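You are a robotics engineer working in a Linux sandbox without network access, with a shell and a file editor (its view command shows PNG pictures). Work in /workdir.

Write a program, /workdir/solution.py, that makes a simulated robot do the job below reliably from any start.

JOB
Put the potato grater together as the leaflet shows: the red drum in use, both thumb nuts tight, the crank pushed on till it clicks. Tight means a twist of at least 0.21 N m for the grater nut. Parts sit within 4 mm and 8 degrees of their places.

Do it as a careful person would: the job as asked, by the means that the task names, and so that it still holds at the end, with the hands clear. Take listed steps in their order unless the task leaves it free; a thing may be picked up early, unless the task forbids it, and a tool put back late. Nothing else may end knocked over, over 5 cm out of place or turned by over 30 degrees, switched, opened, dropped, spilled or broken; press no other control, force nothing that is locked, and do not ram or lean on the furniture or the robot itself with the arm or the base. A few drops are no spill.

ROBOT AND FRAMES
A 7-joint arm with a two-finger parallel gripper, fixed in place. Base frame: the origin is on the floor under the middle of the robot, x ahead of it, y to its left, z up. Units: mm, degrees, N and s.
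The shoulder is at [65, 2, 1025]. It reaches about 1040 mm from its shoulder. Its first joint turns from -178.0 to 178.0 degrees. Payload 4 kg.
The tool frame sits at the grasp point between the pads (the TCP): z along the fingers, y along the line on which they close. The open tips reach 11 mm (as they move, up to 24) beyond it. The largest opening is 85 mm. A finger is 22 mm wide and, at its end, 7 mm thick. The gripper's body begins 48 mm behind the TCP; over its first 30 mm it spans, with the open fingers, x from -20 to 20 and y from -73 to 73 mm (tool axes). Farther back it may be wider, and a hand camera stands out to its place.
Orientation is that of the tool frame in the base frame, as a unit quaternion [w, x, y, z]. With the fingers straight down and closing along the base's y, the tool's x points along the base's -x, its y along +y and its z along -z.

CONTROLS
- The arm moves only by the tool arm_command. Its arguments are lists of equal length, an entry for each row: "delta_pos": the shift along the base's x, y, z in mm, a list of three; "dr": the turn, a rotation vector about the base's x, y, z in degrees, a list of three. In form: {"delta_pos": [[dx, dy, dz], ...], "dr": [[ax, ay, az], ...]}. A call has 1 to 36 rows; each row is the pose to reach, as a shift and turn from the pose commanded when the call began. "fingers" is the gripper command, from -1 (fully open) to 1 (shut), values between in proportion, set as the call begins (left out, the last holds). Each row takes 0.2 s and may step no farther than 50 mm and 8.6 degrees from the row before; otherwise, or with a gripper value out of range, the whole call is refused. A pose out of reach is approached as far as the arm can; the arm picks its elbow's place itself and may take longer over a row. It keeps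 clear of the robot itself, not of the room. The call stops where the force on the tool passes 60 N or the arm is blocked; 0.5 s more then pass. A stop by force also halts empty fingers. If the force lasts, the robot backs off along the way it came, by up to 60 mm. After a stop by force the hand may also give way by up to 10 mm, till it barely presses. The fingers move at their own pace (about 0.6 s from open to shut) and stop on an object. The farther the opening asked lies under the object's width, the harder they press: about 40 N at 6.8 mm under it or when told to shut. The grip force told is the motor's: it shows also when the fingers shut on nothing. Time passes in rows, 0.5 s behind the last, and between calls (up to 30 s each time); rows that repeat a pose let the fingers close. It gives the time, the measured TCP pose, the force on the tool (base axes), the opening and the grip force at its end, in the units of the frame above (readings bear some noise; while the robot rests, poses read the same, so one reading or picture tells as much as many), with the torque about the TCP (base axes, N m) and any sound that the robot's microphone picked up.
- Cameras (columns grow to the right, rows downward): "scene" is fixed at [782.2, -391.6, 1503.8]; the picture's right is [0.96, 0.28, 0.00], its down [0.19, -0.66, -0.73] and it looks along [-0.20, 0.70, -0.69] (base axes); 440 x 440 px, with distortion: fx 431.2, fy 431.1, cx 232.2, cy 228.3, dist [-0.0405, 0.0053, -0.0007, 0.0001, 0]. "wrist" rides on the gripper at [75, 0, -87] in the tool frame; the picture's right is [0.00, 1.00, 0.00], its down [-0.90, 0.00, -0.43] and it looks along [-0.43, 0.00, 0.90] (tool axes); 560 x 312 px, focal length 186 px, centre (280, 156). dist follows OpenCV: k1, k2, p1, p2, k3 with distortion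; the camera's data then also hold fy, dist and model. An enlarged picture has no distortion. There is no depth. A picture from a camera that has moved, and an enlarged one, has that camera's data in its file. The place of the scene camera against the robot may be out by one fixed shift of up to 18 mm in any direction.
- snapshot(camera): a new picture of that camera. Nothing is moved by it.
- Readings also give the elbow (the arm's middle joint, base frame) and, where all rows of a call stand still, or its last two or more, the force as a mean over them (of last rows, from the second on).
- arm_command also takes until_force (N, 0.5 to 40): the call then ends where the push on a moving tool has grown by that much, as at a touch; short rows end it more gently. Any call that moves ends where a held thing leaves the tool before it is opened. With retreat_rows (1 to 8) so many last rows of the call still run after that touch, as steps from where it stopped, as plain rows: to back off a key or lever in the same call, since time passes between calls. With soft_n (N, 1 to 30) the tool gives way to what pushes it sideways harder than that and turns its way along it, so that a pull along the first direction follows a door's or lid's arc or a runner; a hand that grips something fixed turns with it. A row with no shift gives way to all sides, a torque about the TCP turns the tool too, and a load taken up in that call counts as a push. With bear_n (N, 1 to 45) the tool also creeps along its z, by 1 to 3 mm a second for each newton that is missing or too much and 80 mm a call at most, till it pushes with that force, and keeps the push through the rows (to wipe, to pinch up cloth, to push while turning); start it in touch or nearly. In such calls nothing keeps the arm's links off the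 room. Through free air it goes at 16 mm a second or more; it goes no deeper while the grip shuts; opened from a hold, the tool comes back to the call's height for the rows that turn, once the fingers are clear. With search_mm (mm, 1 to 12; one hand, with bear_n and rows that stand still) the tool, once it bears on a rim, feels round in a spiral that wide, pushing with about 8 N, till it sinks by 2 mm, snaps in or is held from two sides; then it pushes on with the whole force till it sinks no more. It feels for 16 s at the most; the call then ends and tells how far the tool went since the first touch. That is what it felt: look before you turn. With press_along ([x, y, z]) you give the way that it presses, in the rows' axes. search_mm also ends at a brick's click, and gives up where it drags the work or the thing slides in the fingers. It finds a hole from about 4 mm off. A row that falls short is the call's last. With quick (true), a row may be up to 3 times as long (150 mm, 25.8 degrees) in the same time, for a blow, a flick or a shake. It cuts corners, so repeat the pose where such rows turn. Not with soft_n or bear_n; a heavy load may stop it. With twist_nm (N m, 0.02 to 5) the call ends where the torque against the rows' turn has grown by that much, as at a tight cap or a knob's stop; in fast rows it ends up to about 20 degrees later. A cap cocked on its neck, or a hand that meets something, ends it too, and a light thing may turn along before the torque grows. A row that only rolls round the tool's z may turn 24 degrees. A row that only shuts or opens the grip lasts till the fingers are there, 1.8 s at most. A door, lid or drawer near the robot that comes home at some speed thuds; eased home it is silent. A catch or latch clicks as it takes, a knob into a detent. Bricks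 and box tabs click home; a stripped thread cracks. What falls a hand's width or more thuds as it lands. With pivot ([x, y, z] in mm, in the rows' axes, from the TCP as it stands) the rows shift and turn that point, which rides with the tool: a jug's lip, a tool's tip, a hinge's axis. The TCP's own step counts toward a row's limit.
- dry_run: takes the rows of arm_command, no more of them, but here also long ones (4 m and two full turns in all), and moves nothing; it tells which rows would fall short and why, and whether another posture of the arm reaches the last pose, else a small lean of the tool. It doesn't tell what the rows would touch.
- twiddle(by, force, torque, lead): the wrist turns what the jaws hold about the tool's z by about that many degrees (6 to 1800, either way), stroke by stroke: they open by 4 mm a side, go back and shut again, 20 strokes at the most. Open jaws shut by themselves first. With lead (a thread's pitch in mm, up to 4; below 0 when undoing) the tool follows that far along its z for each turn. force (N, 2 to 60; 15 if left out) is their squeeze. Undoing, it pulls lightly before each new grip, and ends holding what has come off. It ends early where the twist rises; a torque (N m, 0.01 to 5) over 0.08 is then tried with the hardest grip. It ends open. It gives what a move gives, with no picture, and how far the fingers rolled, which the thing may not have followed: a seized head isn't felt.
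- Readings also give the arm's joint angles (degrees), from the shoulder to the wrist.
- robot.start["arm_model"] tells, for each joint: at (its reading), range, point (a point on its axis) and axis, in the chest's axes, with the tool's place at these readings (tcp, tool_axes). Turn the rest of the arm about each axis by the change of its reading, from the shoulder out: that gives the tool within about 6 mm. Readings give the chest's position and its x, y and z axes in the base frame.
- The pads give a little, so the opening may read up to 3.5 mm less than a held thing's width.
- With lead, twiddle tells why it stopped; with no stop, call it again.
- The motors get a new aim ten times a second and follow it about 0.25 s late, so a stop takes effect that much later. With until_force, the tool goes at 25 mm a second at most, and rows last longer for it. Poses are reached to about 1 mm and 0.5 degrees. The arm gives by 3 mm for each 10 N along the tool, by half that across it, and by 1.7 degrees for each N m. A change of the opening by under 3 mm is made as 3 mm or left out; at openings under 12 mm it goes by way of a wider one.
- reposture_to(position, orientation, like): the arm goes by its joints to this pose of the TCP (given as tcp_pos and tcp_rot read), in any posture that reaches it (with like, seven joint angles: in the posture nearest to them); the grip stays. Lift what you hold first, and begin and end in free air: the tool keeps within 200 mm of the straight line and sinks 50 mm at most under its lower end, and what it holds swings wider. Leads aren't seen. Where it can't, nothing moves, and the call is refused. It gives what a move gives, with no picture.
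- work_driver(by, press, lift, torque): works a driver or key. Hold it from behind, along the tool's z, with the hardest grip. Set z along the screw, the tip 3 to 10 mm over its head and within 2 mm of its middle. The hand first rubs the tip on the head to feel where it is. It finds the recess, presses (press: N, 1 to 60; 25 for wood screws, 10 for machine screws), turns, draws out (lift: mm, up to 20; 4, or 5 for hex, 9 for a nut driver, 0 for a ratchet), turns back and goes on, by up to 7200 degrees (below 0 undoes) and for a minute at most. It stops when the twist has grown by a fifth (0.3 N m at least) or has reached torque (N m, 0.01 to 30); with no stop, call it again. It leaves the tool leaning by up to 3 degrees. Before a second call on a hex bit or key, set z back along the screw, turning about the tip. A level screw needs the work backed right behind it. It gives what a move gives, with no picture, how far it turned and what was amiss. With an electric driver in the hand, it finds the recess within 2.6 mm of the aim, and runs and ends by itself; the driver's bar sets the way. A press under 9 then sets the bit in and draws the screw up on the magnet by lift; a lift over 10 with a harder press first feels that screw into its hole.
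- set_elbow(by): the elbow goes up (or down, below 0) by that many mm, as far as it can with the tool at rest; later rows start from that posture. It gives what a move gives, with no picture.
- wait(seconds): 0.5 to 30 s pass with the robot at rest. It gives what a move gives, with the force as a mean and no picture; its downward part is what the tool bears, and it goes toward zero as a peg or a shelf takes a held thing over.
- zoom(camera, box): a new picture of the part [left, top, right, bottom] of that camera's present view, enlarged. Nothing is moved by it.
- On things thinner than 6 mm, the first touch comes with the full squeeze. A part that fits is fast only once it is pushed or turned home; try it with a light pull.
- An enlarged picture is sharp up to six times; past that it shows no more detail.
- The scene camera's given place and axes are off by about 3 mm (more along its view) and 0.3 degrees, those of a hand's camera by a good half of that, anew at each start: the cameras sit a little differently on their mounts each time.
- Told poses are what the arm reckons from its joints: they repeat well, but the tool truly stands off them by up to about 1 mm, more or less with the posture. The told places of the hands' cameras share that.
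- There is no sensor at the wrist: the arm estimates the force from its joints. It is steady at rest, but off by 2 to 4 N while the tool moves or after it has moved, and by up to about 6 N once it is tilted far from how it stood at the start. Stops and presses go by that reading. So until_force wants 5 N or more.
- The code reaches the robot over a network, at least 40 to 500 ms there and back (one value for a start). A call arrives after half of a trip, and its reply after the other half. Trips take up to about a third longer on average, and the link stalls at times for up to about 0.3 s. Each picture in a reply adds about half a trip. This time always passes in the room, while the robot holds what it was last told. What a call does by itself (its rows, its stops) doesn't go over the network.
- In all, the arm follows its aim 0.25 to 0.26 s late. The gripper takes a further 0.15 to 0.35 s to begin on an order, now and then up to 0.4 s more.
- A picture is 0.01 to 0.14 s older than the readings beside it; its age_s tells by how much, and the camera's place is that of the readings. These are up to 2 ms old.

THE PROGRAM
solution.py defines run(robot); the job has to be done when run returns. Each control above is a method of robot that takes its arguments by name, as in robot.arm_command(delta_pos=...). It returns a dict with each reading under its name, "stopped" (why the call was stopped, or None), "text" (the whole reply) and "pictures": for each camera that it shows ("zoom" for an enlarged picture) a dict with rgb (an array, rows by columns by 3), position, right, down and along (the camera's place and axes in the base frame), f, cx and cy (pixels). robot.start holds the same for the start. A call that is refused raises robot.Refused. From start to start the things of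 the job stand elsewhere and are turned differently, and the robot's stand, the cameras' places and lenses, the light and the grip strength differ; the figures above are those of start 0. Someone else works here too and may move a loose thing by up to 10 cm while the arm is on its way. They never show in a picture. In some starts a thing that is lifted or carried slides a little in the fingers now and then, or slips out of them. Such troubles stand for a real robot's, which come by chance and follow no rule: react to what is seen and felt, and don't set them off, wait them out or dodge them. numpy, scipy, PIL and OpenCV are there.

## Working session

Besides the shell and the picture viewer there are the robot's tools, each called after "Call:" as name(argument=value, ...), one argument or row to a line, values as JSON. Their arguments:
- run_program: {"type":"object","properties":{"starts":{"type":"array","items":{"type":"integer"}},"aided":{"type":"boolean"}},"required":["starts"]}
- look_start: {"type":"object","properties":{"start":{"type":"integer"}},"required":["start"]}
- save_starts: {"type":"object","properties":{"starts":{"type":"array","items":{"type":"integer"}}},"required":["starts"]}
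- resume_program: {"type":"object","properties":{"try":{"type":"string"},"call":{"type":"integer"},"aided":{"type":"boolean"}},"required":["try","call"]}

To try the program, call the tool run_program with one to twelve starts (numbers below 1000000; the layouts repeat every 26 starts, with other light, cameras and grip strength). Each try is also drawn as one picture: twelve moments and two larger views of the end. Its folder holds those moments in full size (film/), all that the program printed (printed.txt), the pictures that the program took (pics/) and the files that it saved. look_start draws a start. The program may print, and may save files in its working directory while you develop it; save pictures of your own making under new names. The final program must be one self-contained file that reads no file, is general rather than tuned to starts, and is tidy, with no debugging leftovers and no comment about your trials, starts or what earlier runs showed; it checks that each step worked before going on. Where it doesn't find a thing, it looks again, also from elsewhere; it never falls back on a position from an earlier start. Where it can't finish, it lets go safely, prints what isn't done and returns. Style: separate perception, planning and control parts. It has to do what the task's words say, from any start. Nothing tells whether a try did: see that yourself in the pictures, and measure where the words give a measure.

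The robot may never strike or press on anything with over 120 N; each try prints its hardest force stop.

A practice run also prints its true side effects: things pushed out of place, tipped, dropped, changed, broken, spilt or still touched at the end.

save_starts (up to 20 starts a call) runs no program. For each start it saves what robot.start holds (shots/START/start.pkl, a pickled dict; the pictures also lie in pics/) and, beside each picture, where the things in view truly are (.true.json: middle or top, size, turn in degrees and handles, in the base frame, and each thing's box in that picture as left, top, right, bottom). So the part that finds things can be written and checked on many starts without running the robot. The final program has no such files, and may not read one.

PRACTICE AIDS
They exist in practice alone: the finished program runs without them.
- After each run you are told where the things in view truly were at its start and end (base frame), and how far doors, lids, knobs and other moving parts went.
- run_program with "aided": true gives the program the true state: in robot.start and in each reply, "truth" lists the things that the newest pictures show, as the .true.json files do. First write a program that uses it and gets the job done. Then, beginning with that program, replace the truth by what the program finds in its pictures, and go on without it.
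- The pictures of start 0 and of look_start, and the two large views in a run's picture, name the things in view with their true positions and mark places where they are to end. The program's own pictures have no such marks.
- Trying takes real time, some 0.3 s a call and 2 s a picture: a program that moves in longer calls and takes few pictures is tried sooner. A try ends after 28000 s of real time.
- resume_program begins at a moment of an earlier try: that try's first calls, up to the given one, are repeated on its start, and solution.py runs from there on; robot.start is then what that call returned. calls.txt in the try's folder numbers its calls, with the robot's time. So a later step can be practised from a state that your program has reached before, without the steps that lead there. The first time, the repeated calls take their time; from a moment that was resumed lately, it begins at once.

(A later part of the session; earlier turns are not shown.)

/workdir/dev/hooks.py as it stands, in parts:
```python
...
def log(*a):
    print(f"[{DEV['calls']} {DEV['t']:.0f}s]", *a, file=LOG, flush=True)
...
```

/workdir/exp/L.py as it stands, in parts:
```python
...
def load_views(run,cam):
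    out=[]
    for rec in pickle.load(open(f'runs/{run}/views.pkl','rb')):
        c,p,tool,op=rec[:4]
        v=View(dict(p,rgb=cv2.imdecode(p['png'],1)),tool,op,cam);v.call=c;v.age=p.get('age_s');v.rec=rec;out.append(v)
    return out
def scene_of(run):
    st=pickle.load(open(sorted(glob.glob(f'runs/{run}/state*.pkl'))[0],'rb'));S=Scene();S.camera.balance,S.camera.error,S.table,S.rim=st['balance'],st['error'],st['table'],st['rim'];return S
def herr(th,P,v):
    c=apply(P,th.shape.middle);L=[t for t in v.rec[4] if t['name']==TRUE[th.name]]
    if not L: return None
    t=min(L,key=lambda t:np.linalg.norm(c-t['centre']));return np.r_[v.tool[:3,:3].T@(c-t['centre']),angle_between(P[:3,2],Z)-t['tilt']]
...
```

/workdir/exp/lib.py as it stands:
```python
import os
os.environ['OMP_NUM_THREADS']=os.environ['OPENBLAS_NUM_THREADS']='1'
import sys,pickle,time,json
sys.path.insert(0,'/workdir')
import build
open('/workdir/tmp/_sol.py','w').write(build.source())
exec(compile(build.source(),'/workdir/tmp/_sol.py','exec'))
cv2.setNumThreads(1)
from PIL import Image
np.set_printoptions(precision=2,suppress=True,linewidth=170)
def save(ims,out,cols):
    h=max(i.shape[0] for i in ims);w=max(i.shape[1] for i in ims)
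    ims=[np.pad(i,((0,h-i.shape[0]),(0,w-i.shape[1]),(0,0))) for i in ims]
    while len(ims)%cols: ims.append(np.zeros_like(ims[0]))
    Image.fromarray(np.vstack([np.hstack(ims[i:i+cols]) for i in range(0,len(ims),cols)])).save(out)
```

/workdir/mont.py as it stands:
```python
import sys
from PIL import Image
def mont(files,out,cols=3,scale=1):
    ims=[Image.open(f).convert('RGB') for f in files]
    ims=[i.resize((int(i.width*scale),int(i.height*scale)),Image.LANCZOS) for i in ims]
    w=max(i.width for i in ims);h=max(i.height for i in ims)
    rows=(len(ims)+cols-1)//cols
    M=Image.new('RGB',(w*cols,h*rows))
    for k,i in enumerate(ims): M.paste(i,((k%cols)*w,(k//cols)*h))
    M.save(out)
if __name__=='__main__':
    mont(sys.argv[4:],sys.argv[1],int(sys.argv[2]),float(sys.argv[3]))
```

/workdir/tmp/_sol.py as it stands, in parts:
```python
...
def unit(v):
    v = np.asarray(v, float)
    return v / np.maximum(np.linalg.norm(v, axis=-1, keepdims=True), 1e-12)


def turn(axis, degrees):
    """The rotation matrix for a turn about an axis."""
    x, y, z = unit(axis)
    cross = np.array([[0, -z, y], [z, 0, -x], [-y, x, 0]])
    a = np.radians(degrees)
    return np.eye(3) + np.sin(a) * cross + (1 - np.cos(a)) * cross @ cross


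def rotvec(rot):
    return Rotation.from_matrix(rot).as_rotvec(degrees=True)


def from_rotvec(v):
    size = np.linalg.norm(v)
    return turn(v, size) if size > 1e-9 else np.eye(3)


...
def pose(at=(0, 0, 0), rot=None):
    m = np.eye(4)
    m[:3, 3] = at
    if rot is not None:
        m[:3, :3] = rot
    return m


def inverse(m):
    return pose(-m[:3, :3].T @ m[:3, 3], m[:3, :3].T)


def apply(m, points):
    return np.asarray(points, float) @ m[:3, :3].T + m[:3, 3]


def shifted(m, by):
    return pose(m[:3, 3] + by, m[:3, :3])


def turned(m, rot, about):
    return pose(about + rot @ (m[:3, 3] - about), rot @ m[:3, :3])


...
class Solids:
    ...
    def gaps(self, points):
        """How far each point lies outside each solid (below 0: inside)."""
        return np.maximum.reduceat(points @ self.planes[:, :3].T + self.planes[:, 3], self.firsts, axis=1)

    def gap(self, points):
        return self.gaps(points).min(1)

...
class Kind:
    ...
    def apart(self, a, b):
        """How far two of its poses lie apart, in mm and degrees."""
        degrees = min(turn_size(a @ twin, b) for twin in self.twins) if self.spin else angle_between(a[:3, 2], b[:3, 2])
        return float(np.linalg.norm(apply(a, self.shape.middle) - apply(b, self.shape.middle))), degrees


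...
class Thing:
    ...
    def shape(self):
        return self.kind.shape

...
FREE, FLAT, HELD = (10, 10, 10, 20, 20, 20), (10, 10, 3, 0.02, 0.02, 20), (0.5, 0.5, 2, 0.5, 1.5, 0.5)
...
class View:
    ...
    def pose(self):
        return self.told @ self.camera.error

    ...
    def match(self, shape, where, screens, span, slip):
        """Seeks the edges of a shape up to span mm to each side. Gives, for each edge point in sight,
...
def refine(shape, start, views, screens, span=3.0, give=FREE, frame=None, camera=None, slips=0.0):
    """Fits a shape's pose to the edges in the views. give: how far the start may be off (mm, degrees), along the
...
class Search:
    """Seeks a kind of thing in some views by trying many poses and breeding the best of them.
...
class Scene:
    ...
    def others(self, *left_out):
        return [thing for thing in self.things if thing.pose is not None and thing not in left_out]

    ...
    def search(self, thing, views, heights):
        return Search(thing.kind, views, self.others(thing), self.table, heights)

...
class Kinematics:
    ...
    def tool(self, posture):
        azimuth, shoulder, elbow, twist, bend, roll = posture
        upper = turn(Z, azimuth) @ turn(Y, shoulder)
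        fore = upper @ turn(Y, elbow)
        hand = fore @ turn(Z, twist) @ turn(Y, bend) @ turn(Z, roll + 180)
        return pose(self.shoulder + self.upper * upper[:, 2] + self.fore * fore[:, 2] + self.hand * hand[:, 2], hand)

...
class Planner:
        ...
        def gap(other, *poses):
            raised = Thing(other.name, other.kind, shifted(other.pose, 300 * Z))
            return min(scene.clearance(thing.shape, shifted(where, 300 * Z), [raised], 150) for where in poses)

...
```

```bash
cd /workdir && cat > exp/s5.py <<'EOF'
exec(open('/workdir/exp/L.py').read())
import re
def slides(self, where, pinch):
        count, axes, middle = 3000, pinch[:3, :3], apply(where, self.shape.middle) - pinch[:3, 3]
        swing = self.random.normal(size=count) * self.random.choice((0, 0, 5, 25), count)
        drop = self.random.uniform(-8, 30, count)
        turns = Rotation.from_rotvec(np.outer(swing, axes[:, 1]), degrees=True).as_matrix()
        rots, places = turns @ where[:3, :3], pinch[:3, 3] + turns @ middle + np.outer(drop, axes[:, 2])
        scores, poses = self.scores(rots, places, 2.5) * np.where(swing, 0.93, 1), []
        for _ in range(5):
            best = scores.argmax()
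            poses.append(pose(places[best] - rots[best] @ self.shape.middle, rots[best]))
            scores[(np.abs(drop - drop[best]) < 4) & (np.abs(swing - swing[best]) < 6)] = -1
        return poses
out=[]
rng=np.random.default_rng(int(sys.argv[1]))
for run in sys.argv[2:]:
    S=scene_of(run);V={v.call:v for v in load_views(run,S.camera)}
    grips=[int(re.match(r'\[(\d+)',l)[1]) for l in open(f'runs/{run}/log.txt') if "'fingers': 1.0" in l]
    last=None
    for c,k,g,poses in pickle.load(open(f'runs/{run}/helds.pkl','rb')):
        th=S.things[k];v=V[c]
        for t,p in zip(S.things,poses): t.pose=p
        G0=max(x for x in grips if x<c)
        if G0!=last: last=G0;first=inverse(v.tool)@g
        e=herr(th,v.tool@first,v)
        if e is None: continue
        local=apply(first,np.vstack([th.shape.wire,th.shape.skin_at]));gap=v.hand.gaps(local)[:,:2].min(1)
        touch=apply(v.tool,local[gap<gap.min()+1.5].mean(0)*(1,0,1))
        across=v.tool[:3,1];side=unit(np.cross(across,-Z));pinch=pose(touch,np.c_[side,across,np.cross(side,across)])
        for syn in (0,1):
            G=v.tool@first
            if syn:
                if np.abs(e[:3]).max()>2.5: continue
                d=rng.uniform(3,14);a=rng.choice((0,0,0,1))*rng.uniform(-12,12)
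                G=shifted(turned(G,turn(across,a),pinch[:3,3]),-d*pinch[:3,2])
            fit=lambda s: refine(th.shape,s,[v],S.others(),2,HELD,pinch)
            still=fit(G)
            C=[fit(p) for p in slides(Search(th.kind,[v],S.others(),S.table,S.ANYWHERE),G,pinch)]
            rows=[]
            for f in [still]+C:
                rel=inverse(pinch)@f.pose@inverse(G)@pinch
                rows.append(dict(err=herr(th,f.pose,v),off=th.kind.apart(f.pose,v.tool@first),edges=f.edges,colour=f.colour,shown=f.shown,ev=f.evidence,q=f.quality,apart=th.kind.apart(f.pose,still.pose),shift=rel[:3,3],swing=rotvec(rel[:3,:3])[1]))
            out.append(dict(run=run,call=c,name=th.name,syn=syn and (d,a),e=e,rows=rows))
    del V
pickle.dump(out,open(f'tmp/s5_{sys.argv[1]}.pkl','wb'))
EOF
cat > exp/s6.py <<'EOF'
import pickle,numpy as np,sys
np.set_printoptions(precision=1,suppress=True,linewidth=200)
R=pickle.load(open('tmp/s5_1.pkl','rb'))+pickle.load(open('tmp/s5_2.pkl','rb'))
def decide(r,ratio,gain,sw,cw,lin):
    s=r['rows'][0]
    def ev(x): return (max(x['edges']-lin,.01)*x['shown']**.8*(cw+x['colour']))
    def m(x): return ev(x)/(1+sw*min(abs(x['swing'])/8,1))
    b=max(r['rows'][1:],key=m)
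    return b if (b['apart'][0]>1.5 or b['apart'][1]>3.5) and m(b)>ratio*ev(s) and b['q']>s['q']+gain and b['q']>.55 else s
def bad(r,x):
    if r['syn'] or np.abs(r['e'][:3]).max()<2.5: return x['off'][0]>3 or x['off'][1]>6
    return np.linalg.norm(x['err'][:3])>3.5
if len(sys.argv)==1:
  for P in [(1.3,-1,0,.15,.42),(1.3,.05,.3,.15,.42),(1.5,.05,.3,.15,.42),(1.5,.08,.3,.15,.42),(1.5,.1,.3,.15,.42),(2,.08,.3,.15,.42),(2,.12,.3,.15,.42),(1.3,.08,.3,.15,.3),(1.5,.08,.3,.15,.3),(1.5,.08,.6,.15,.3),(1.3,.08,.3,.4,.3),(1.3,.06,.3,.4,.2),(1.2,.06,.2,.4,.1),(1.3,.06,.2,.4,.1)]:
    fp=[r['name'] for r in R if not r['syn'] and np.abs(r['e'][:3]).max()<2.5 and bad(r,decide(r,*P))]
    re=[bad(r,decide(r,*P)) for r in R if not r['syn'] and np.abs(r['e'][:3]).max()>=2.5]
    sy=[bad(r,decide(r,*P)) for r in R if r['syn']]
    print(P,'FP',len(fp),'real miss',sum(re),'/',len(re),'syn miss %.2f'%np.mean(sy),{n:fp.count(n) for n in set(fp)})
else:
  P=eval(sys.argv[1])
  for r in R:
    x=decide(r,*P);s=r['rows'][0]
    if not r['syn'] and bad(r,x): print(r['run'][1:].replace('start',''),r['call'],r['name'],r['e'],x['err'],x is s,'E %.2f %.2f C %.2f %.2f'%(s['edges'],x['edges'],s['colour'],x['colour']))
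  print({n:round(np.mean([bad(r,decide(r,*P)) for r in R if r['syn'] and r['name']==n]),2).item() for n in {r['name'] for r in R}})
EOF
export OMP_NUM_THREADS=1; (python3 exp/s5.py 1 018_start0 018_start6 018_start7 018_start8 016_start2 016_start4 016_start5 ) 2>&1 | tail -5 & (python3 exp/s5.py 2 018_start10 018_start11 018_start12 016_start9 016_start8 016_start12 016_start7 016_start6) 2>&1 | tail -5; wait; python3 exp/s6.py | head -70
```

```text
(1.3, -1, 0, 0.15, 0.42) FP 21 real miss 8 / 31 syn miss 0.15 {'dish': 1, 'nut': 2, 'yellow drum': 1, 'crank': 7, 'blue drum': 3, 'block': 5, 'plate': 1, 'red drum': 1}
(1.3, 0.05, 0.3, 0.15, 0.42) FP 11 real miss 9 / 31 syn miss 0.15 {'dish': 1, 'yellow drum': 1, 'crank': 1, 'blue drum': 1, 'block': 4, 'plate': 1, 'nut': 2}
(1.5, 0.05, 0.3, 0.15, 0.42) FP 7 real miss 9 / 31 syn miss 0.16 {'dish': 1, 'yellow drum': 1, 'blue drum': 1, 'block': 2, 'nut': 2}
(1.5, 0.08, 0.3, 0.15, 0.42) FP 5 real miss 9 / 31 syn miss 0.17 {'dish': 1, 'blue drum': 1, 'nut': 2, 'block': 1}
(1.5, 0.1, 0.3, 0.15, 0.42) FP 3 real miss 9 / 31 syn miss 0.19 {'blue drum': 1, 'nut': 1, 'block': 1}
(2, 0.08, 0.3, 0.15, 0.42) FP 4 real miss 9 / 31 syn miss 0.21 {'dish': 1, 'blue drum': 1, 'nut': 2}
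(2, 0.12, 0.3, 0.15, 0.42) FP 0 real miss 9 / 31 syn miss 0.24 {}
(1.3, 0.08, 0.3, 0.15, 0.3) FP 4 real miss 9 / 31 syn miss 0.16 {'blue drum': 1, 'nut': 2, 'block': 1}
(1.5, 0.08, 0.3, 0.15, 0.3) FP 3 real miss 9 / 31 syn miss 0.18 {'blue drum': 1, 'nut': 1, 'block': 1}
(1.5, 0.08, 0.6, 0.15, 0.3) FP 2 real miss 9 / 31 syn miss 0.19 {'blue drum': 1, 'nut': 1}
(1.3, 0.08, 0.3, 0.4, 0.3) FP 4 real miss 9 / 31 syn miss 0.16 {'blue drum': 1, 'nut': 2, 'block': 1}
(1.3, 0.06, 0.3, 0.4, 0.2) FP 4 real miss 9 / 31 syn miss 0.16 {'blue drum': 1, 'nut': 1, 'block': 2}
(1.2, 0.06, 0.2, 0.4, 0.1) FP 5 real miss 9 / 31 syn miss 0.15 {'blue drum': 1, 'nut': 1, 'block': 2, 'yellow drum': 1}
(1.3, 0.06, 0.2, 0.4, 0.1) FP 3 real miss 9 / 31 syn miss 0.17 {'blue drum': 1, 'nut': 1, 'block': 1}
```

```bash
cd /workdir && python3 exp/s6.py "(1.5,.1,.6,.15,.3)"
```

```text
18_0 593 crank [-7.7 -0.5 -4.7 -6.2] [-7.7 -0.5 -4.5 -6.2] True E 0.26 0.26 C 0.68 0.68
18_0 598 crank [-7.5 -0.6 -4.6 -6.4] [-7.4 -0.7 -4.4 -6.5] True E 0.25 0.25 C 0.65 0.65
18_0 636 crank [-6.3  0.3 -5.4 -2.4] [-6.3  0.4 -5.  -2.4] True E 0.24 0.24 C 0.62 0.62
18_0 638 crank [-5.8  0.7 -5.5 -3. ] [-5.8  0.7 -5.4 -3. ] True E 0.27 0.27 C 0.54 0.54
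16_2 97 plate [-0.7 -0.2 -3.9  0.8] [-0.7 -0.3 -3.6  0.6] True E 0.77 0.77 C 0.84 0.84
16_4 293 block [-5.7  2.  -3.  51.1] [-5.3  1.9 -2.4 51.1] True E 0.38 0.38 C 0.85 0.85
16_4 296 block [ -5.7   0.8  -3.5 -55.7] [  4.9   0.8 -10.7  -3.7] False E 0.18 0.48 C 0.90 0.86
16_4 299 block [ -5.2   1.2  -2.7 -55.8] [  5.9   1.2 -10.2  -4.1] False E 0.20 0.47 C 0.90 0.86
16_4 302 block [ -5.7   1.1  -3.1 -55.5] [  5.    1.1 -10.    1.4] False E 0.24 0.54 C 0.93 0.86
18_11 459 nut [ 1.3 -0.8 -0.8  0.7] [ 0.1 -0.8 -1.  21.6] False E 0.36 0.48 C 0.63 0.69
18_11 670 blue drum [-0.4 -0.3 -1.9  0. ] [-1.8 -0.3  3.8 -0.1] False E 0.54 0.73 C 0.56 0.50
{'plate': 0.05, 'brush': 0.39, 'red drum': 0.16, 'nut': 0.13, 'blue drum': 0.23, 'yellow drum': 0.25, 'chute': 0.03, 'pusher': 0.18, 'crank': 0.15, 'dish': 0.12, 'block': 0.37}
```

```bash
cd /workdir && python3 lg.py 018_start0 745 800 -a -b | cut -c1-175 | grep -v "^[0-9]* \(square\|review\)" | head -70
```

```text
== runs/018_start0/log.txt
745 TRUTH 12 worst 1.8 baseoff [-1.3 -1. 2.2] 
745 STEP blue drum
746  . 17 [416.6 569.4 955.6] F [0.4 -0.1 1.4] w 85.2 
749  . 30 [247.1 612.8 942.7] F [1.0 -0.8 1.2] w 85.2 
752 PLAN blue drum (blue drum 0.8 open 72.4 w 54.4 tcp [-2.4 0.  95. ]) lean 15 15)
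753  . 1 {fingers: -0.7} [247.3 612.8 943.0] F [0.0 -0.6 0.4] w 73.2 
754  . 10 [367.8 635.5 892.0] F [-0.1 -0.2 -0.7] w 73.2 
755 grip blue drum q0.90 e0.88 c0.93 s4.6 moved [-0.4 0.4 0.9] [0.2 0.1 0. ] [373.1 -67.3 12.6] z[-0.0 0.0 1.0]
755 grip blue drum q0.83 e0.80 c0.89 s7.6 moved [-0. -0. -0.] [0. -0. 1.6] [372.4 -67.3 11.6] z[-0.0 0.0 1.0]
756  . 12 {until_force: 9} [363.3 645.8 849.1] F [0.5 -1.8 -0.3] w 73.2 
757  . 1 {fingers: 1.0} [363.2 645.8 849.5] F [1.1 -1.5 -0.5] w 55.7 
758  . 5 {until_force: 10} [363.3 645.5 863.1] F [-1.2 -0.6 -2.2] w 55.7 
759  . 4 [363.3 646.2 887.0] F [1.5 -2.4 -1.5] w 55.7 
760 held blue drum q0.78 e0.73 c0.87 s5.5 moved [-0.3 -0. 1.5] [-0. 0.2 -0. ] err[-0.2 -0.1 -1.6] t0
761  . 30 [353.2 629.1 991.9] F [0.0 -1.4 -1.5] w 0.0 stopped in row 5: the held thing left the tool; the commanded pose is now the measured one
761 SETBACK the blue drum slipped out
762  . 2 [353.1 629.6 992.2] F [-0.8 -0.8 -0.2] w 0.0 
763  . 4 [353.0 629.3 1016.8] F [-1.0 -0.9 0.2] w 0.0 
764  . 6 [257.6 645.5 867.1] F [-0.7 0.9 0.5] w 0.0 
765  . 1 {fingers: -1.0} [257.6 645.0 866.9] F [-0.6 -1.3 0.7] w 84.7 
767  . 22 [426.6 565.7 867.7] F [-0.4 -0.8 -0.2] w 84.7 
769  . 3 [373.5 584.6 891.5] F [-0.6 -1.0 0.9] w 84.7 
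772  . 18 [337.6 634.2 861.6] F [-0.2 -0.1 0.8] w 84.7 
774 PLAN blue drum (blue drum 9.9 open 72 w 54 tcp [-7.4 0.  83.4]) lean 48 45)
775  . 1 {fingers: -0.69} [337.6 634.2 861.5] F [-0.6 -0.1 -0.2] w 72.0 
776  . 18 [379.6 537.4 817.2] F [1.2 -1.7 -1.5] w 72.0 
778 grip blue drum q0.79 e0.89 c0.62 s6.2 moved [0. -0.3 -0.8] [0.3 0. 0. ] [373. -73.4 38.2] z[-0.77 0.64 -0.02]
778 grip blue drum q0.77 e0.81 c0.70 s8.2 moved [0. -0.2 -0.5] [0.1 -1.3 -0. ] [373.1 -73.5 38.3] z[-0.76 0.64 -0.01]
779  . 12 {until_force: 9} [368.8 569.4 786.2] F [1.1 -1.2 -1.5] w 72.0 
780  . 1 {fingers: 1.0} [368.9 569.1 786.4] F [0.8 -1.9 -1.5] w 55.7 
781  . 5 {until_force: 10} [369.6 569.5 800.3] F [0.0 -0.9 -3.6] w 55.7 
782  . 4 [369.9 569.6 823.7] F [0.9 -0.9 -4.1] w 55.7 
783 held blue drum q0.72 e0.75 c0.66 s4.1 moved [0.2 0.1 -0.2] [-0.1 0.1 0.1] err[0.8 0.1 -2.2] t-1
784  . 21 [369.1 569.8 1010.8] F [1.1 -2.0 -2.2] w 1.9 heard: thud|stopped in row 7: the held thing left the tool; the commanded pose is now the measured one
784 SETBACK stopped in row 7: the held thing left the tool; the commanded pose is now the measured one
785  . 2 [369.0 569.6 1011.0] F [0.5 -3.0 -0.7] w 0.0 
786  . 4 [369.7 569.6 1036.1] F [-1.0 -0.7 -2.1] w 0.0 
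787  . 12 [354.3 577.0 907.9] F [-0.4 -0.7 1.2] w 0.0 heard: thud thud
788  . 1 {fingers: -1.0} [355.1 577.4 908.4] F [-0.2 -0.8 0.4] w 85.2 
790  . 22 [383.7 569.5 908.1] F [0.3 -0.1 0.7] w 85.2 
792 search blue drum 2 None 
792 search blue drum 2 None 
793  . 23 [609.4 -102.8 1089.5] F [0.1 -0.4 1.0] w 85.2 
799  . 6 [612.5 91.8 1088.8] F [0.1 -0.9 1.8] w 85.2 
```

```bash
cd /workdir && cat > exp/slips.py <<'EOF'
import re,glob,sys
for f in sorted(glob.glob(f'runs/{sys.argv[1]}/log.txt')):
    L=open(f).read().split('\n');plan='';n=0
    for i,l in enumerate(L):
        if ' PLAN ' in l: plan=l.split('PLAN')[1][:90]
        if "'fingers': 1.0" in l: n+=1;z0=re.search(r'\} \[([^]]*)\]',l)[1].split(',')[2];t0=int(re.match(r'\[\d+ (\d+)s',l)[1])
        if 'left the tool' in l and 'SETBACK' not in l:
            m=re.match(r'\[(\d+) (\d+)s\].*?\[([-\d., ]*)\] F',l);print(f[5:-8],m[1],'dt',int(m[2])-t0,'dz',round(float(m[3].split(',')[2])-float(z0)),re.search(r'row \d+',l)[0],re.sub(r"[',()]|\s+(?=\s)",'',plan))
    print(f[5:-8],'grips',n)
EOF
python3 exp/slips.py "01[568]_*"
```

```text
015_start1 522 dt 5 dz 210 row 7  nut nut 0.8 open 45.7 w 27.7 tcp array[ 0.  0.  29.4] lean 0 0
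015_start1 580 dt 2 dz 38 row 6  crank crank 8.7 open 40 w 22 tcp array[52.  17.3 39. ] lean 0 0
015_start1 704 dt 5 dz 68 row 6  crank crank 5.3 open 22.0 w 22.0 tcp array[ 52.1 -40.1 26.2] lean
015_start1 998 dt 5 dz 188 row 8  crank spot 11.4 open 40 w 22 tcp array[52.  14.9 30.4] lean 37 3
015_start1 grips 22
015_start3 122 dt 2 dz 38 row 6  dish dish 1.0 open 29.7 w 11.7 tcp array[28.4 43.4 39.5] lean 1 
015_start3 531 dt 5 dz 144 row 8  crank crank 3.7 open 23.3 w 5.3 tcp array[26.  17.4 17.4] lean 0
015_start3 688 dt 16 dz 72 row 8  crank crank 1.5 open 22.0 w 22.0 tcp array[ 52.  -12.7 38.1] lean
015_start3 grips 17
016_start0 125 dt 9 dz 151 row 18  plate plate 0.0 open 74 w 56 tcp array[ 0. 0. 56.] lean 0 0
016_start0 grips 2
016_start11 grips 0
016_start12 grips 4
016_start2 grips 16
016_start4 grips 19
016_start5 grips 16
016_start6 grips 1
016_start7 grips 9
016_start8 grips 10
016_start9 grips 17
018_start0 761 dt 5 dz 142 row 5  blue drum blue drum 0.8 open 72.4 w 54.4 tcp array[-2.4 0.  95. ] 
018_start0 784 dt 5 dz 224 row 7  blue drum blue drum 9.9 open 72 w 54 tcp array[-7.4 0.  83.4] lean
018_start0 grips 20
018_start10 grips 16
018_start11 grips 21
018_start12 grips 20
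018_start6 grips 17
018_start7 grips 16
018_start8 grips 18
```

```bash
cd /workdir && python3 lg.py 018_start11 366 462 -b | cut -c1-175 | grep -v "^[0-9]* \(review\|sight\)" | head -60; ls runs/018_start11 | grep -E "^o(37|38|44|45)" | tr '\n' ' '
```

```text
== runs/018_start11/log.txt
366 square chute 0.0 err[0.4 0.7 1.3] t0
366 MISFIT chute [0. 0.7 0.5]
367 TRUTH 7 worst 1.5 baseoff [0.2 1. 1.3] 
367 STEP nut
374 square nut 0.0 err[0.1 0.2 1. ] t0
374 PLAN nut (spot 9.4 open 45.7 w 27.7 tcp [-5.4 0.  31.7]) lean 15 15)
377 grip nut q0.77 e0.80 c0.71 s9.3 moved [-0.3 0.1 0.1] [-0.2 -0.5 0. ] [245.1 -315.9 9.8] z[-0.01 -0.0 1.0]
377 grip nut q0.74 e0.77 c0.68 s10.2 moved [-0.2 0.1 0.1] [-0. 0. 2.] [245.1 -315.9 9.8] z[-0.0 0.0 1.0]
381 SETBACK the fingers did not close on the nut
390 search nut 2 q0.20 e0.20 c0.19 s10.4 ([445.6 -626.1 757.6]) 121 [229.3 -334.8 21. ] z[0.64 -0.56 -0.52])
390 search nut 2 q0.68 e0.78 c0.50 s7.1 ([490.  -536.4 760.4]) 3 [218. -241.7 10.2] z[-0.0 0.05 1.0])
396 square nut 0.0 err[-0.3 0. 1.1] t0
396 PLAN nut (nut 0.3 open 45.7 w 27.7 tcp [-0.  0.  29.4]) lean 0 0)
399 grip nut q0.72 e0.78 c0.62 s9.3 moved [-0.2 -0.1 0. ] [-0.1 -0.2 0.1] [217.5 -241.3 9.8] z[-0.0 -0.0 1.0]
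399 grip nut q0.71 e0.78 c0.57 s12.9 moved [-0.1 -0. -0.1] [-0. -0. 0.2] [217.4 -241.2 9.7] z[-0.0 -0.0 1.0]
404 held nut SLID q0.75 e0.84 c0.58 s7.1 moved [-1.2 0.3 2.1] [-0.1 1. -0. ] err[-0.7 0.2 -0.6] t1
406 held nut q0.78 e0.83 c0.67 s7.1 moved [-0.1 -0.1 -0.2] [0. -0.3 0. ] err[0.1 -0.4 -0.9] t-1
409 held nut q0.77 e0.81 c0.70 s7.1 moved [0.1 0.3 0.5] [-0.1 -0.1 -0. ] err[-0.6 0.3 0.1] t-1
412  . 11 {until_force: 7} [451.0 -290.2 899.9] F [-2.0 -0.9 0.6] w 27.3 stopped in row 10: touch
412 INSERT nut short 5.5
412 MISFIT nut [5.4 1.2 0.5]
414 tighten nut q0.70 e0.74 c0.63 s9.2 moved [0.5 -0.2 2.3] [0.2 0.5 -0.1] [40.9 -65.9 124.9] z[0.01 0.0 1.0]
414 MISFIT nut [3.7 0.5 0.6]
416 tighten nut q0.71 e0.75 c0.64 s9.2 moved [0.6 0. 1.6] [0.3 0.6 -0.1] [40.9 -65.7 122.8] z[0.01 0.0 1.0]
416 MISFIT nut [1.6 0.6 0.6]
418 tighten nut q0.76 e0.79 c0.71 s9.1 moved [-0.1 0. 0.4] [-0.3 -0.4 -0. ] [40.5 -66. 121.6] z[-0.01 -0.0 1.0]
418 MISFIT nut [0.4 0.1 0.5]
428 square nut 0.0 err[-0.1 0.4 1.2] t0
428 MISFIT nut [0.7 0.4 0. ]
429 TRUTH 8 worst 1.5 baseoff [0.2 1. 1.3] 
429 STEP nut
436 square nut 42.3 err[0.3 0.5 0.1] t-0
436 PLAN nut (spot 21.0 open 45.7 w 27.7 tcp [-18.7 0.  26.9]) lean 27 60)
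439 grip nut q0.76 e0.78 c0.72 s9.2 moved [-0.7 0.4 -0. ] [0. 0.2 0.2] [364.2 -241.1 5.8] z[0.39 -0.63 0.67]
439 grip nut q0.77 e0.78 c0.76 s10.8 moved [-0.3 0.2 0.2] [0.2 -0.7 0.2] [364.7 -241. 6. ] z[0.38 -0.64 0.67]
444 held nut q0.70 e0.75 c0.59 s7.4 moved [-0.1 0.3 -0.5] [-0.1 -0.3 -0. ] err[0.2 0.1 -1.3] t2
447 held nut SLID q0.65 e0.54 c0.85 s4.4 moved [-17.2 -0. -15.2] [-0. -54.8 0. ] err[-15.1 -0.5 -15.7] t53
447 SETBACK the nut has slid in the fingers
449 PLAN nut (spot 29.7 open 27.3 w 27.3 tcp [-18.8 0.  26. ]) lean False 25)
453 held nut SLID q0.60 e0.49 c0.82 s3.8 moved [-13.2 0.3 42.7] [-0.1 23.6 -0.1] err[-28.2 -0.2 26.7] t32
453 SETBACK the nut has slid in the fingers
455 PLAN nut (spot 28.7 open 27.3 w 27.3 tcp [-53.4 0.1 44.4]) lean False 1)
457 held nut q0.48 e0.44 c0.56 s8.7 moved [-0.2 0.1 -0.6] [-0.1 -0.2 -0. ] err[-28.2 0.4 26.7] t32
459 held nut q0.50 e0.46 c0.57 s8.7 moved [-0.1 0.3 -0.3] [-0.1 -0.1 -0.1] err[-29.2 -0.2 26.3] t32
461 INSERT spot short -5.5
o374_search_nut.jpg o377_grip_nut.jpg o444_held_nut.jpg o447_held_nut.jpg o453_held_nut.jpg o457_held_nut.jpg o459_held_nut.jpg 
```

```bash
cd /workdir && python3 lg.py 018_start11 375 384 -a | cut -c1-175; cd runs/018_start11; python3 ../../mont.py /workdir/tmp/m.png 3 0.8 o377_grip_nut.jpg o444_held_nut.jpg o447_held_nut.jpg o453_held_nut.jpg o457_held_nut.jpg o459_held_nut.jpg
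```

```text
== runs/018_start11/log.txt
375  . 1 {fingers: -0.08} [476.8 -531.9 834.5] F [-1.5 0.2 -0.7] w 46.4 
376  . 15 [460.9 -597.4 826.2] F [0.1 3.0 -0.4] w 46.4 
377 grip nut q0.77 e0.80 c0.71 s9.3 moved [-0.3 0.1 0.1] [-0.2 -0.5 0. ] [245.1 -315.9 9.8] z[-0.01 -0.0 1.0]
377 grip nut q0.74 e0.77 c0.68 s10.2 moved [-0.2 0.1 0.1] [-0. 0. 2.] [245.1 -315.9 9.8] z[-0.0 0.0 1.0]
378  . 11 {until_force: 9} [465.4 -607.7 782.3] F [-0.5 1.6 0.5] w 46.4 
379  . 1 {fingers: 1.0} [465.8 -608.0 782.7] F [-0.6 1.6 -0.4] w 0.0 
380  . 1 {fingers: -0.08} [465.8 -608.0 782.6] F [-0.7 1.6 -0.4] w 45.6 
381  . 6 [460.9 -596.8 826.2] F [0.6 -0.6 -0.5] w 45.6 
381 SETBACK the fingers did not close on the nut
382  . 2 [460.9 -596.9 826.1] F [0.6 -0.6 -0.5] w 45.6 
383  . 4 [461.4 -597.0 851.0] F [0.0 0.4 -1.5] w 45.6 
384  . 9 [351.6 -598.4 817.2] F [0.9 1.0 0.0] w 45.6 
```

View /workdir/tmp/m.png

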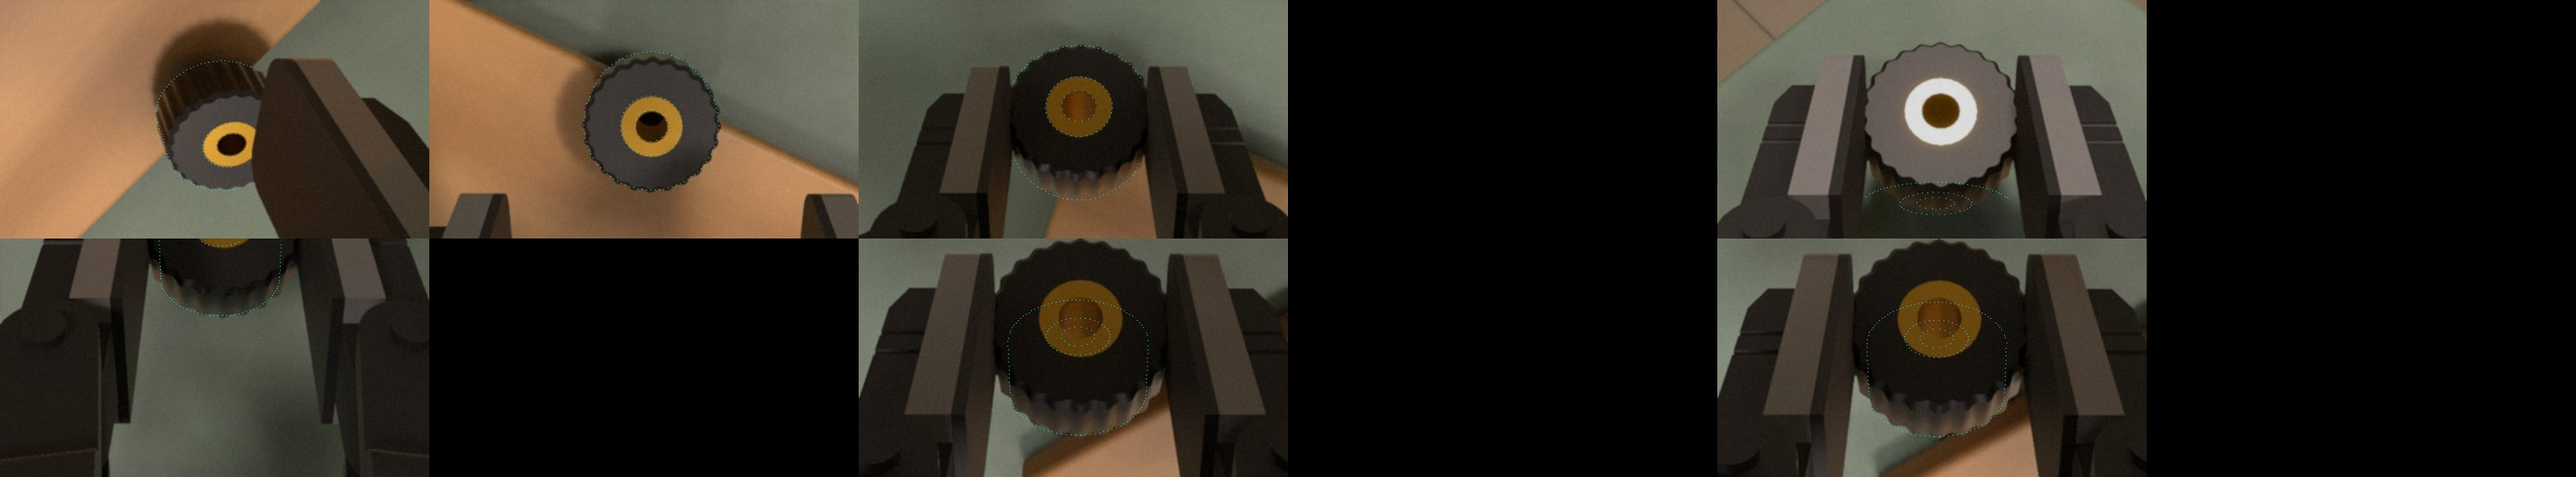

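```bash
cd /workdir && grep -h FINAL runs/018_*/log.txt | sed 's/.*FINAL //' | sort | awk '{printf "%s; ", $0} END {print ""}' | sed 's/ q/:q/g' | cut -c1-3500; cat exp/ed.py; cat exp/t4.py | head -50
```

```text
base:q0.63 e0.67 c0.56 s7.1; base:q0.67 e0.75 c0.53 s7.3; base:q0.75 e0.74 c0.77 s6.7; base:q0.76 e0.78 c0.72 s7.8; base:q0.77 e0.74 c0.81 s7.4; base:q0.77 e0.82 c0.68 s6.9; block:q0.41 e0.62 c0.04 s3.4; block:q0.42 e0.51 c0.25 s2.0; block:q0.51 e0.72 c0.11 s5.1; block:q0.52 e0.73 c0.13 s6.8; block:q0.57 e0.78 c0.20 s6.8; block:q0.59 e0.82 c0.16 s7.4; block:q0.62 e0.66 c0.54 s7.3; block:q0.63 e0.78 c0.37 s7.5; block:q0.64 e0.72 c0.48 s3.7; block:q0.66 e0.85 c0.31 s5.2; block:q0.72 e0.85 c0.49 s2.8; block:q0.75 e0.81 c0.64 s8.0; blue drum:q0.77 e0.70 c0.92 s8.6; blue drum:q0.82 e0.80 c0.86 s8.6; blue drum:q0.84 e0.84 c0.84 s4.4; blue drum:q0.85 e0.82 c0.90 s8.4; blue drum:q0.85 e0.82 c0.90 s8.7; blue drum:q0.86 e0.88 c0.83 s5.8; brush:q0.57 e0.60 c0.52 s2.9; brush:q0.59 e0.80 c0.67 s1.2; brush:q0.71 e0.82 c0.51 s2.7; brush:q0.74 e0.77 c0.68 s2.5; brush:q0.74 e0.81 c0.61 s2.4; brush:q0.75 e0.81 c0.65 s2.5; chute:q0.76 e0.72 c0.85 s9.7; chute:q0.83 e0.79 c0.90 s8.7; chute:q0.86 e0.84 c0.91 s7.4; chute:q0.87 e0.83 c0.95 s8.8; chute:q0.87 e0.85 c0.89 s9.0; chute:q0.89 e0.86 c0.93 s8.4; crank:q0.66 e0.58 c0.79 s4.4; crank:q0.80 e0.73 c0.91 s3.6; crank:q0.86 e0.86 c0.87 s3.9; crank:q0.87 e0.84 c0.93 s3.9; crank:q0.88 e0.86 c0.90 s4.4; crank:q0.88 e0.89 c0.87 s4.2; dish:q0.60 e0.69 c0.44 s6.0; dish:q0.63 e0.70 c0.52 s4.3; dish:q0.68 e0.80 c0.46 s5.8; dish:q0.70 e0.88 c0.35 s5.9; dish:q0.72 e0.77 c0.64 s5.9; dish:q0.75 e0.80 c0.65 s4.4; nut:q0.74 e0.78 c0.68 s10.5; nut:q0.74 e0.79 c0.64 s9.0; nut:q0.76 e0.83 c0.65 s11.1; nut:q0.77 e0.80 c0.70 s11.2; nut:q0.77 e0.80 c0.70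 s11.2; nut:q0.81 e0.88 c0.67 s11.2; nut:q0.81 e0.88 c0.68 s10.4; nut:q0.81 e0.88 c0.69 s6.5; nut:q0.82 e0.89 c0.69 s11.4; nut:q0.83 e0.88 c0.74 s11.2; nut:q0.84 e0.90 c0.72 s10.5; nut:q0.84 e0.91 c0.71 s11.3; plate:q0.51 e0.59 c0.46 s1.7; plate:q0.53 e0.87 c0.58 s0.9; plate:q0.60 e0.70 c0.40 s2.7; plate:q0.63 e0.79 c0.78 s1.3; plate:q0.63 e0.85 c0.73 s1.2; plate:q0.71 e0.75 c0.66 s2.6; plate:q0.73 e0.73 c0.74 s2.3; plate:q0.73 e0.80 c0.77 s1.7; plate:q0.73 e0.87 c0.68 s1.6; plate:q0.74 e0.88 c0.49 s2.5; plate:q0.80 e0.88 c0.67 s2.6; plate:q0.83 e0.83 c0.84 s2.1; pusher:q0.82 e0.76 c0.93 s6.4; pusher:q0.84 e0.78 c0.96 s5.2; pusher:q0.85 e0.80 c0.95 s6.4; pusher:q0.87 e0.83 c0.95 s5.0; pusher:q0.88 e0.85 c0.93 s5.1; pusher:q0.88 e0.86 c0.93 s6.8; red drum:q0.48 e0.53 c0.38 s2.3; red drum:q0.49 e0.56 c0.36 s2.1; red drum:q0.54 e0.61 c0.41 s2.2; red drum:q0.58 e0.70 c0.36 s2.3; red drum:q0.68 e0.73 c0.59 s2.0; red drum:q0.69 e0.86 c0.39 s2.5; yellow drum:q0.76 e0.71 c0.87 s8.3; yellow drum:q0.77 e0.77 c0.78 s6.1; yellow drum:q0.83 e0.80 c0.88 s5.6; yellow drum:q0.83 e0.81 c0.85 s6.8; yellow drum:q0.86 e0.86 c0.86 s8.6; yellow drum:q0.88 e0.87 c0.89 s8.7; 
def sub(f,*pairs):
    s=open(f).read()
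    for a,b in zip(pairs[::2],pairs[1::2]):
        assert s.count(a)==1,(s.count(a),a)
        s=s.replace(a,b)
    open(f,'w').write(s)
# Monte Carlo: random rest poses near the boards; count planning failures
exec(open('/workdir/exp/t3.py').read().split("if __name__")[0])
rng=np.random.default_rng(int(sys.argv[1]));N=int(sys.argv[2]);names=sys.argv[3:]
res={}
for it in range(N):
    n=rng.integers(0,13);S=world(n);K=Kinematics(pickle.load(open(f'shots/{n}/start.pkl','rb')));P=Planner(S,K)
    if it==0: KINDS={t.name:t.kind for t in S.things}
    for t in S.things: t.kind=KINDS[t.name]
    k=rng.choice([i for i,s in enumerate(SEATS) if not names or s.name.split()[-1] in names])
    for s0 in SEATS[:k]:
        th=[t for t in S.named(s0.name) if t not in S.fitted.values()][0];S.put(th,s0.on(S.base).pose);S.fitted[s0]=th
    th=[t for t in S.named(SEATS[k].name) if t not in S.fitted.values()][0]
    if th.pose is None: continue
    home=th.middle.copy()
    for _ in range(500):
        ups=[u for u in th.kind.rests if not(th.kind.topples and u[2])]
        up=ups[rng.integers(len(ups))];rot=turn(Z,rng.uniform(0,360))@turn_between(up,Z)
        at=home+np.r_[rng.normal(size=2)*70,0];at[2]=S.table
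        for b in S.others():
            if b.name.endswith('board') and (b.shape.high[:2]-np.abs(apply(inverse(b.pose),at)[:2])).min()>0: at[2]+=10
        M=pose(at-(*(rot@th.shape.middle)[:2],(th.shape.corners@up).min()),rot)
        if S.inside_rim(at[None])[0]>20 and K.polar(at)[0]<880 and S.clearance(th.shape,shifted(M,2*Z),S.others(th),2)>1.5: break
    else: continue
    S.put(th,M);t=time.time();o,ok=solve(S,P,th,SEATS[k].on(S.base))
    res.setdefault(th.name,[]).append(ok)
    if not ok or time.time()-t>15 or o.count('(')>3:
        print(n,k,th.name,'up',up,'r',round(K.polar(at)[0]),'h',round(at[2]-S.table),o,flush=True)
        if not ok: pickle.dump((n,k,M),open(f'tmp/fail_{sys.argv[1]}_{it}.pkl','wb'));print('   ->',it)
print({k:(sum(v),len(v)) for k,v in res.items()})
```

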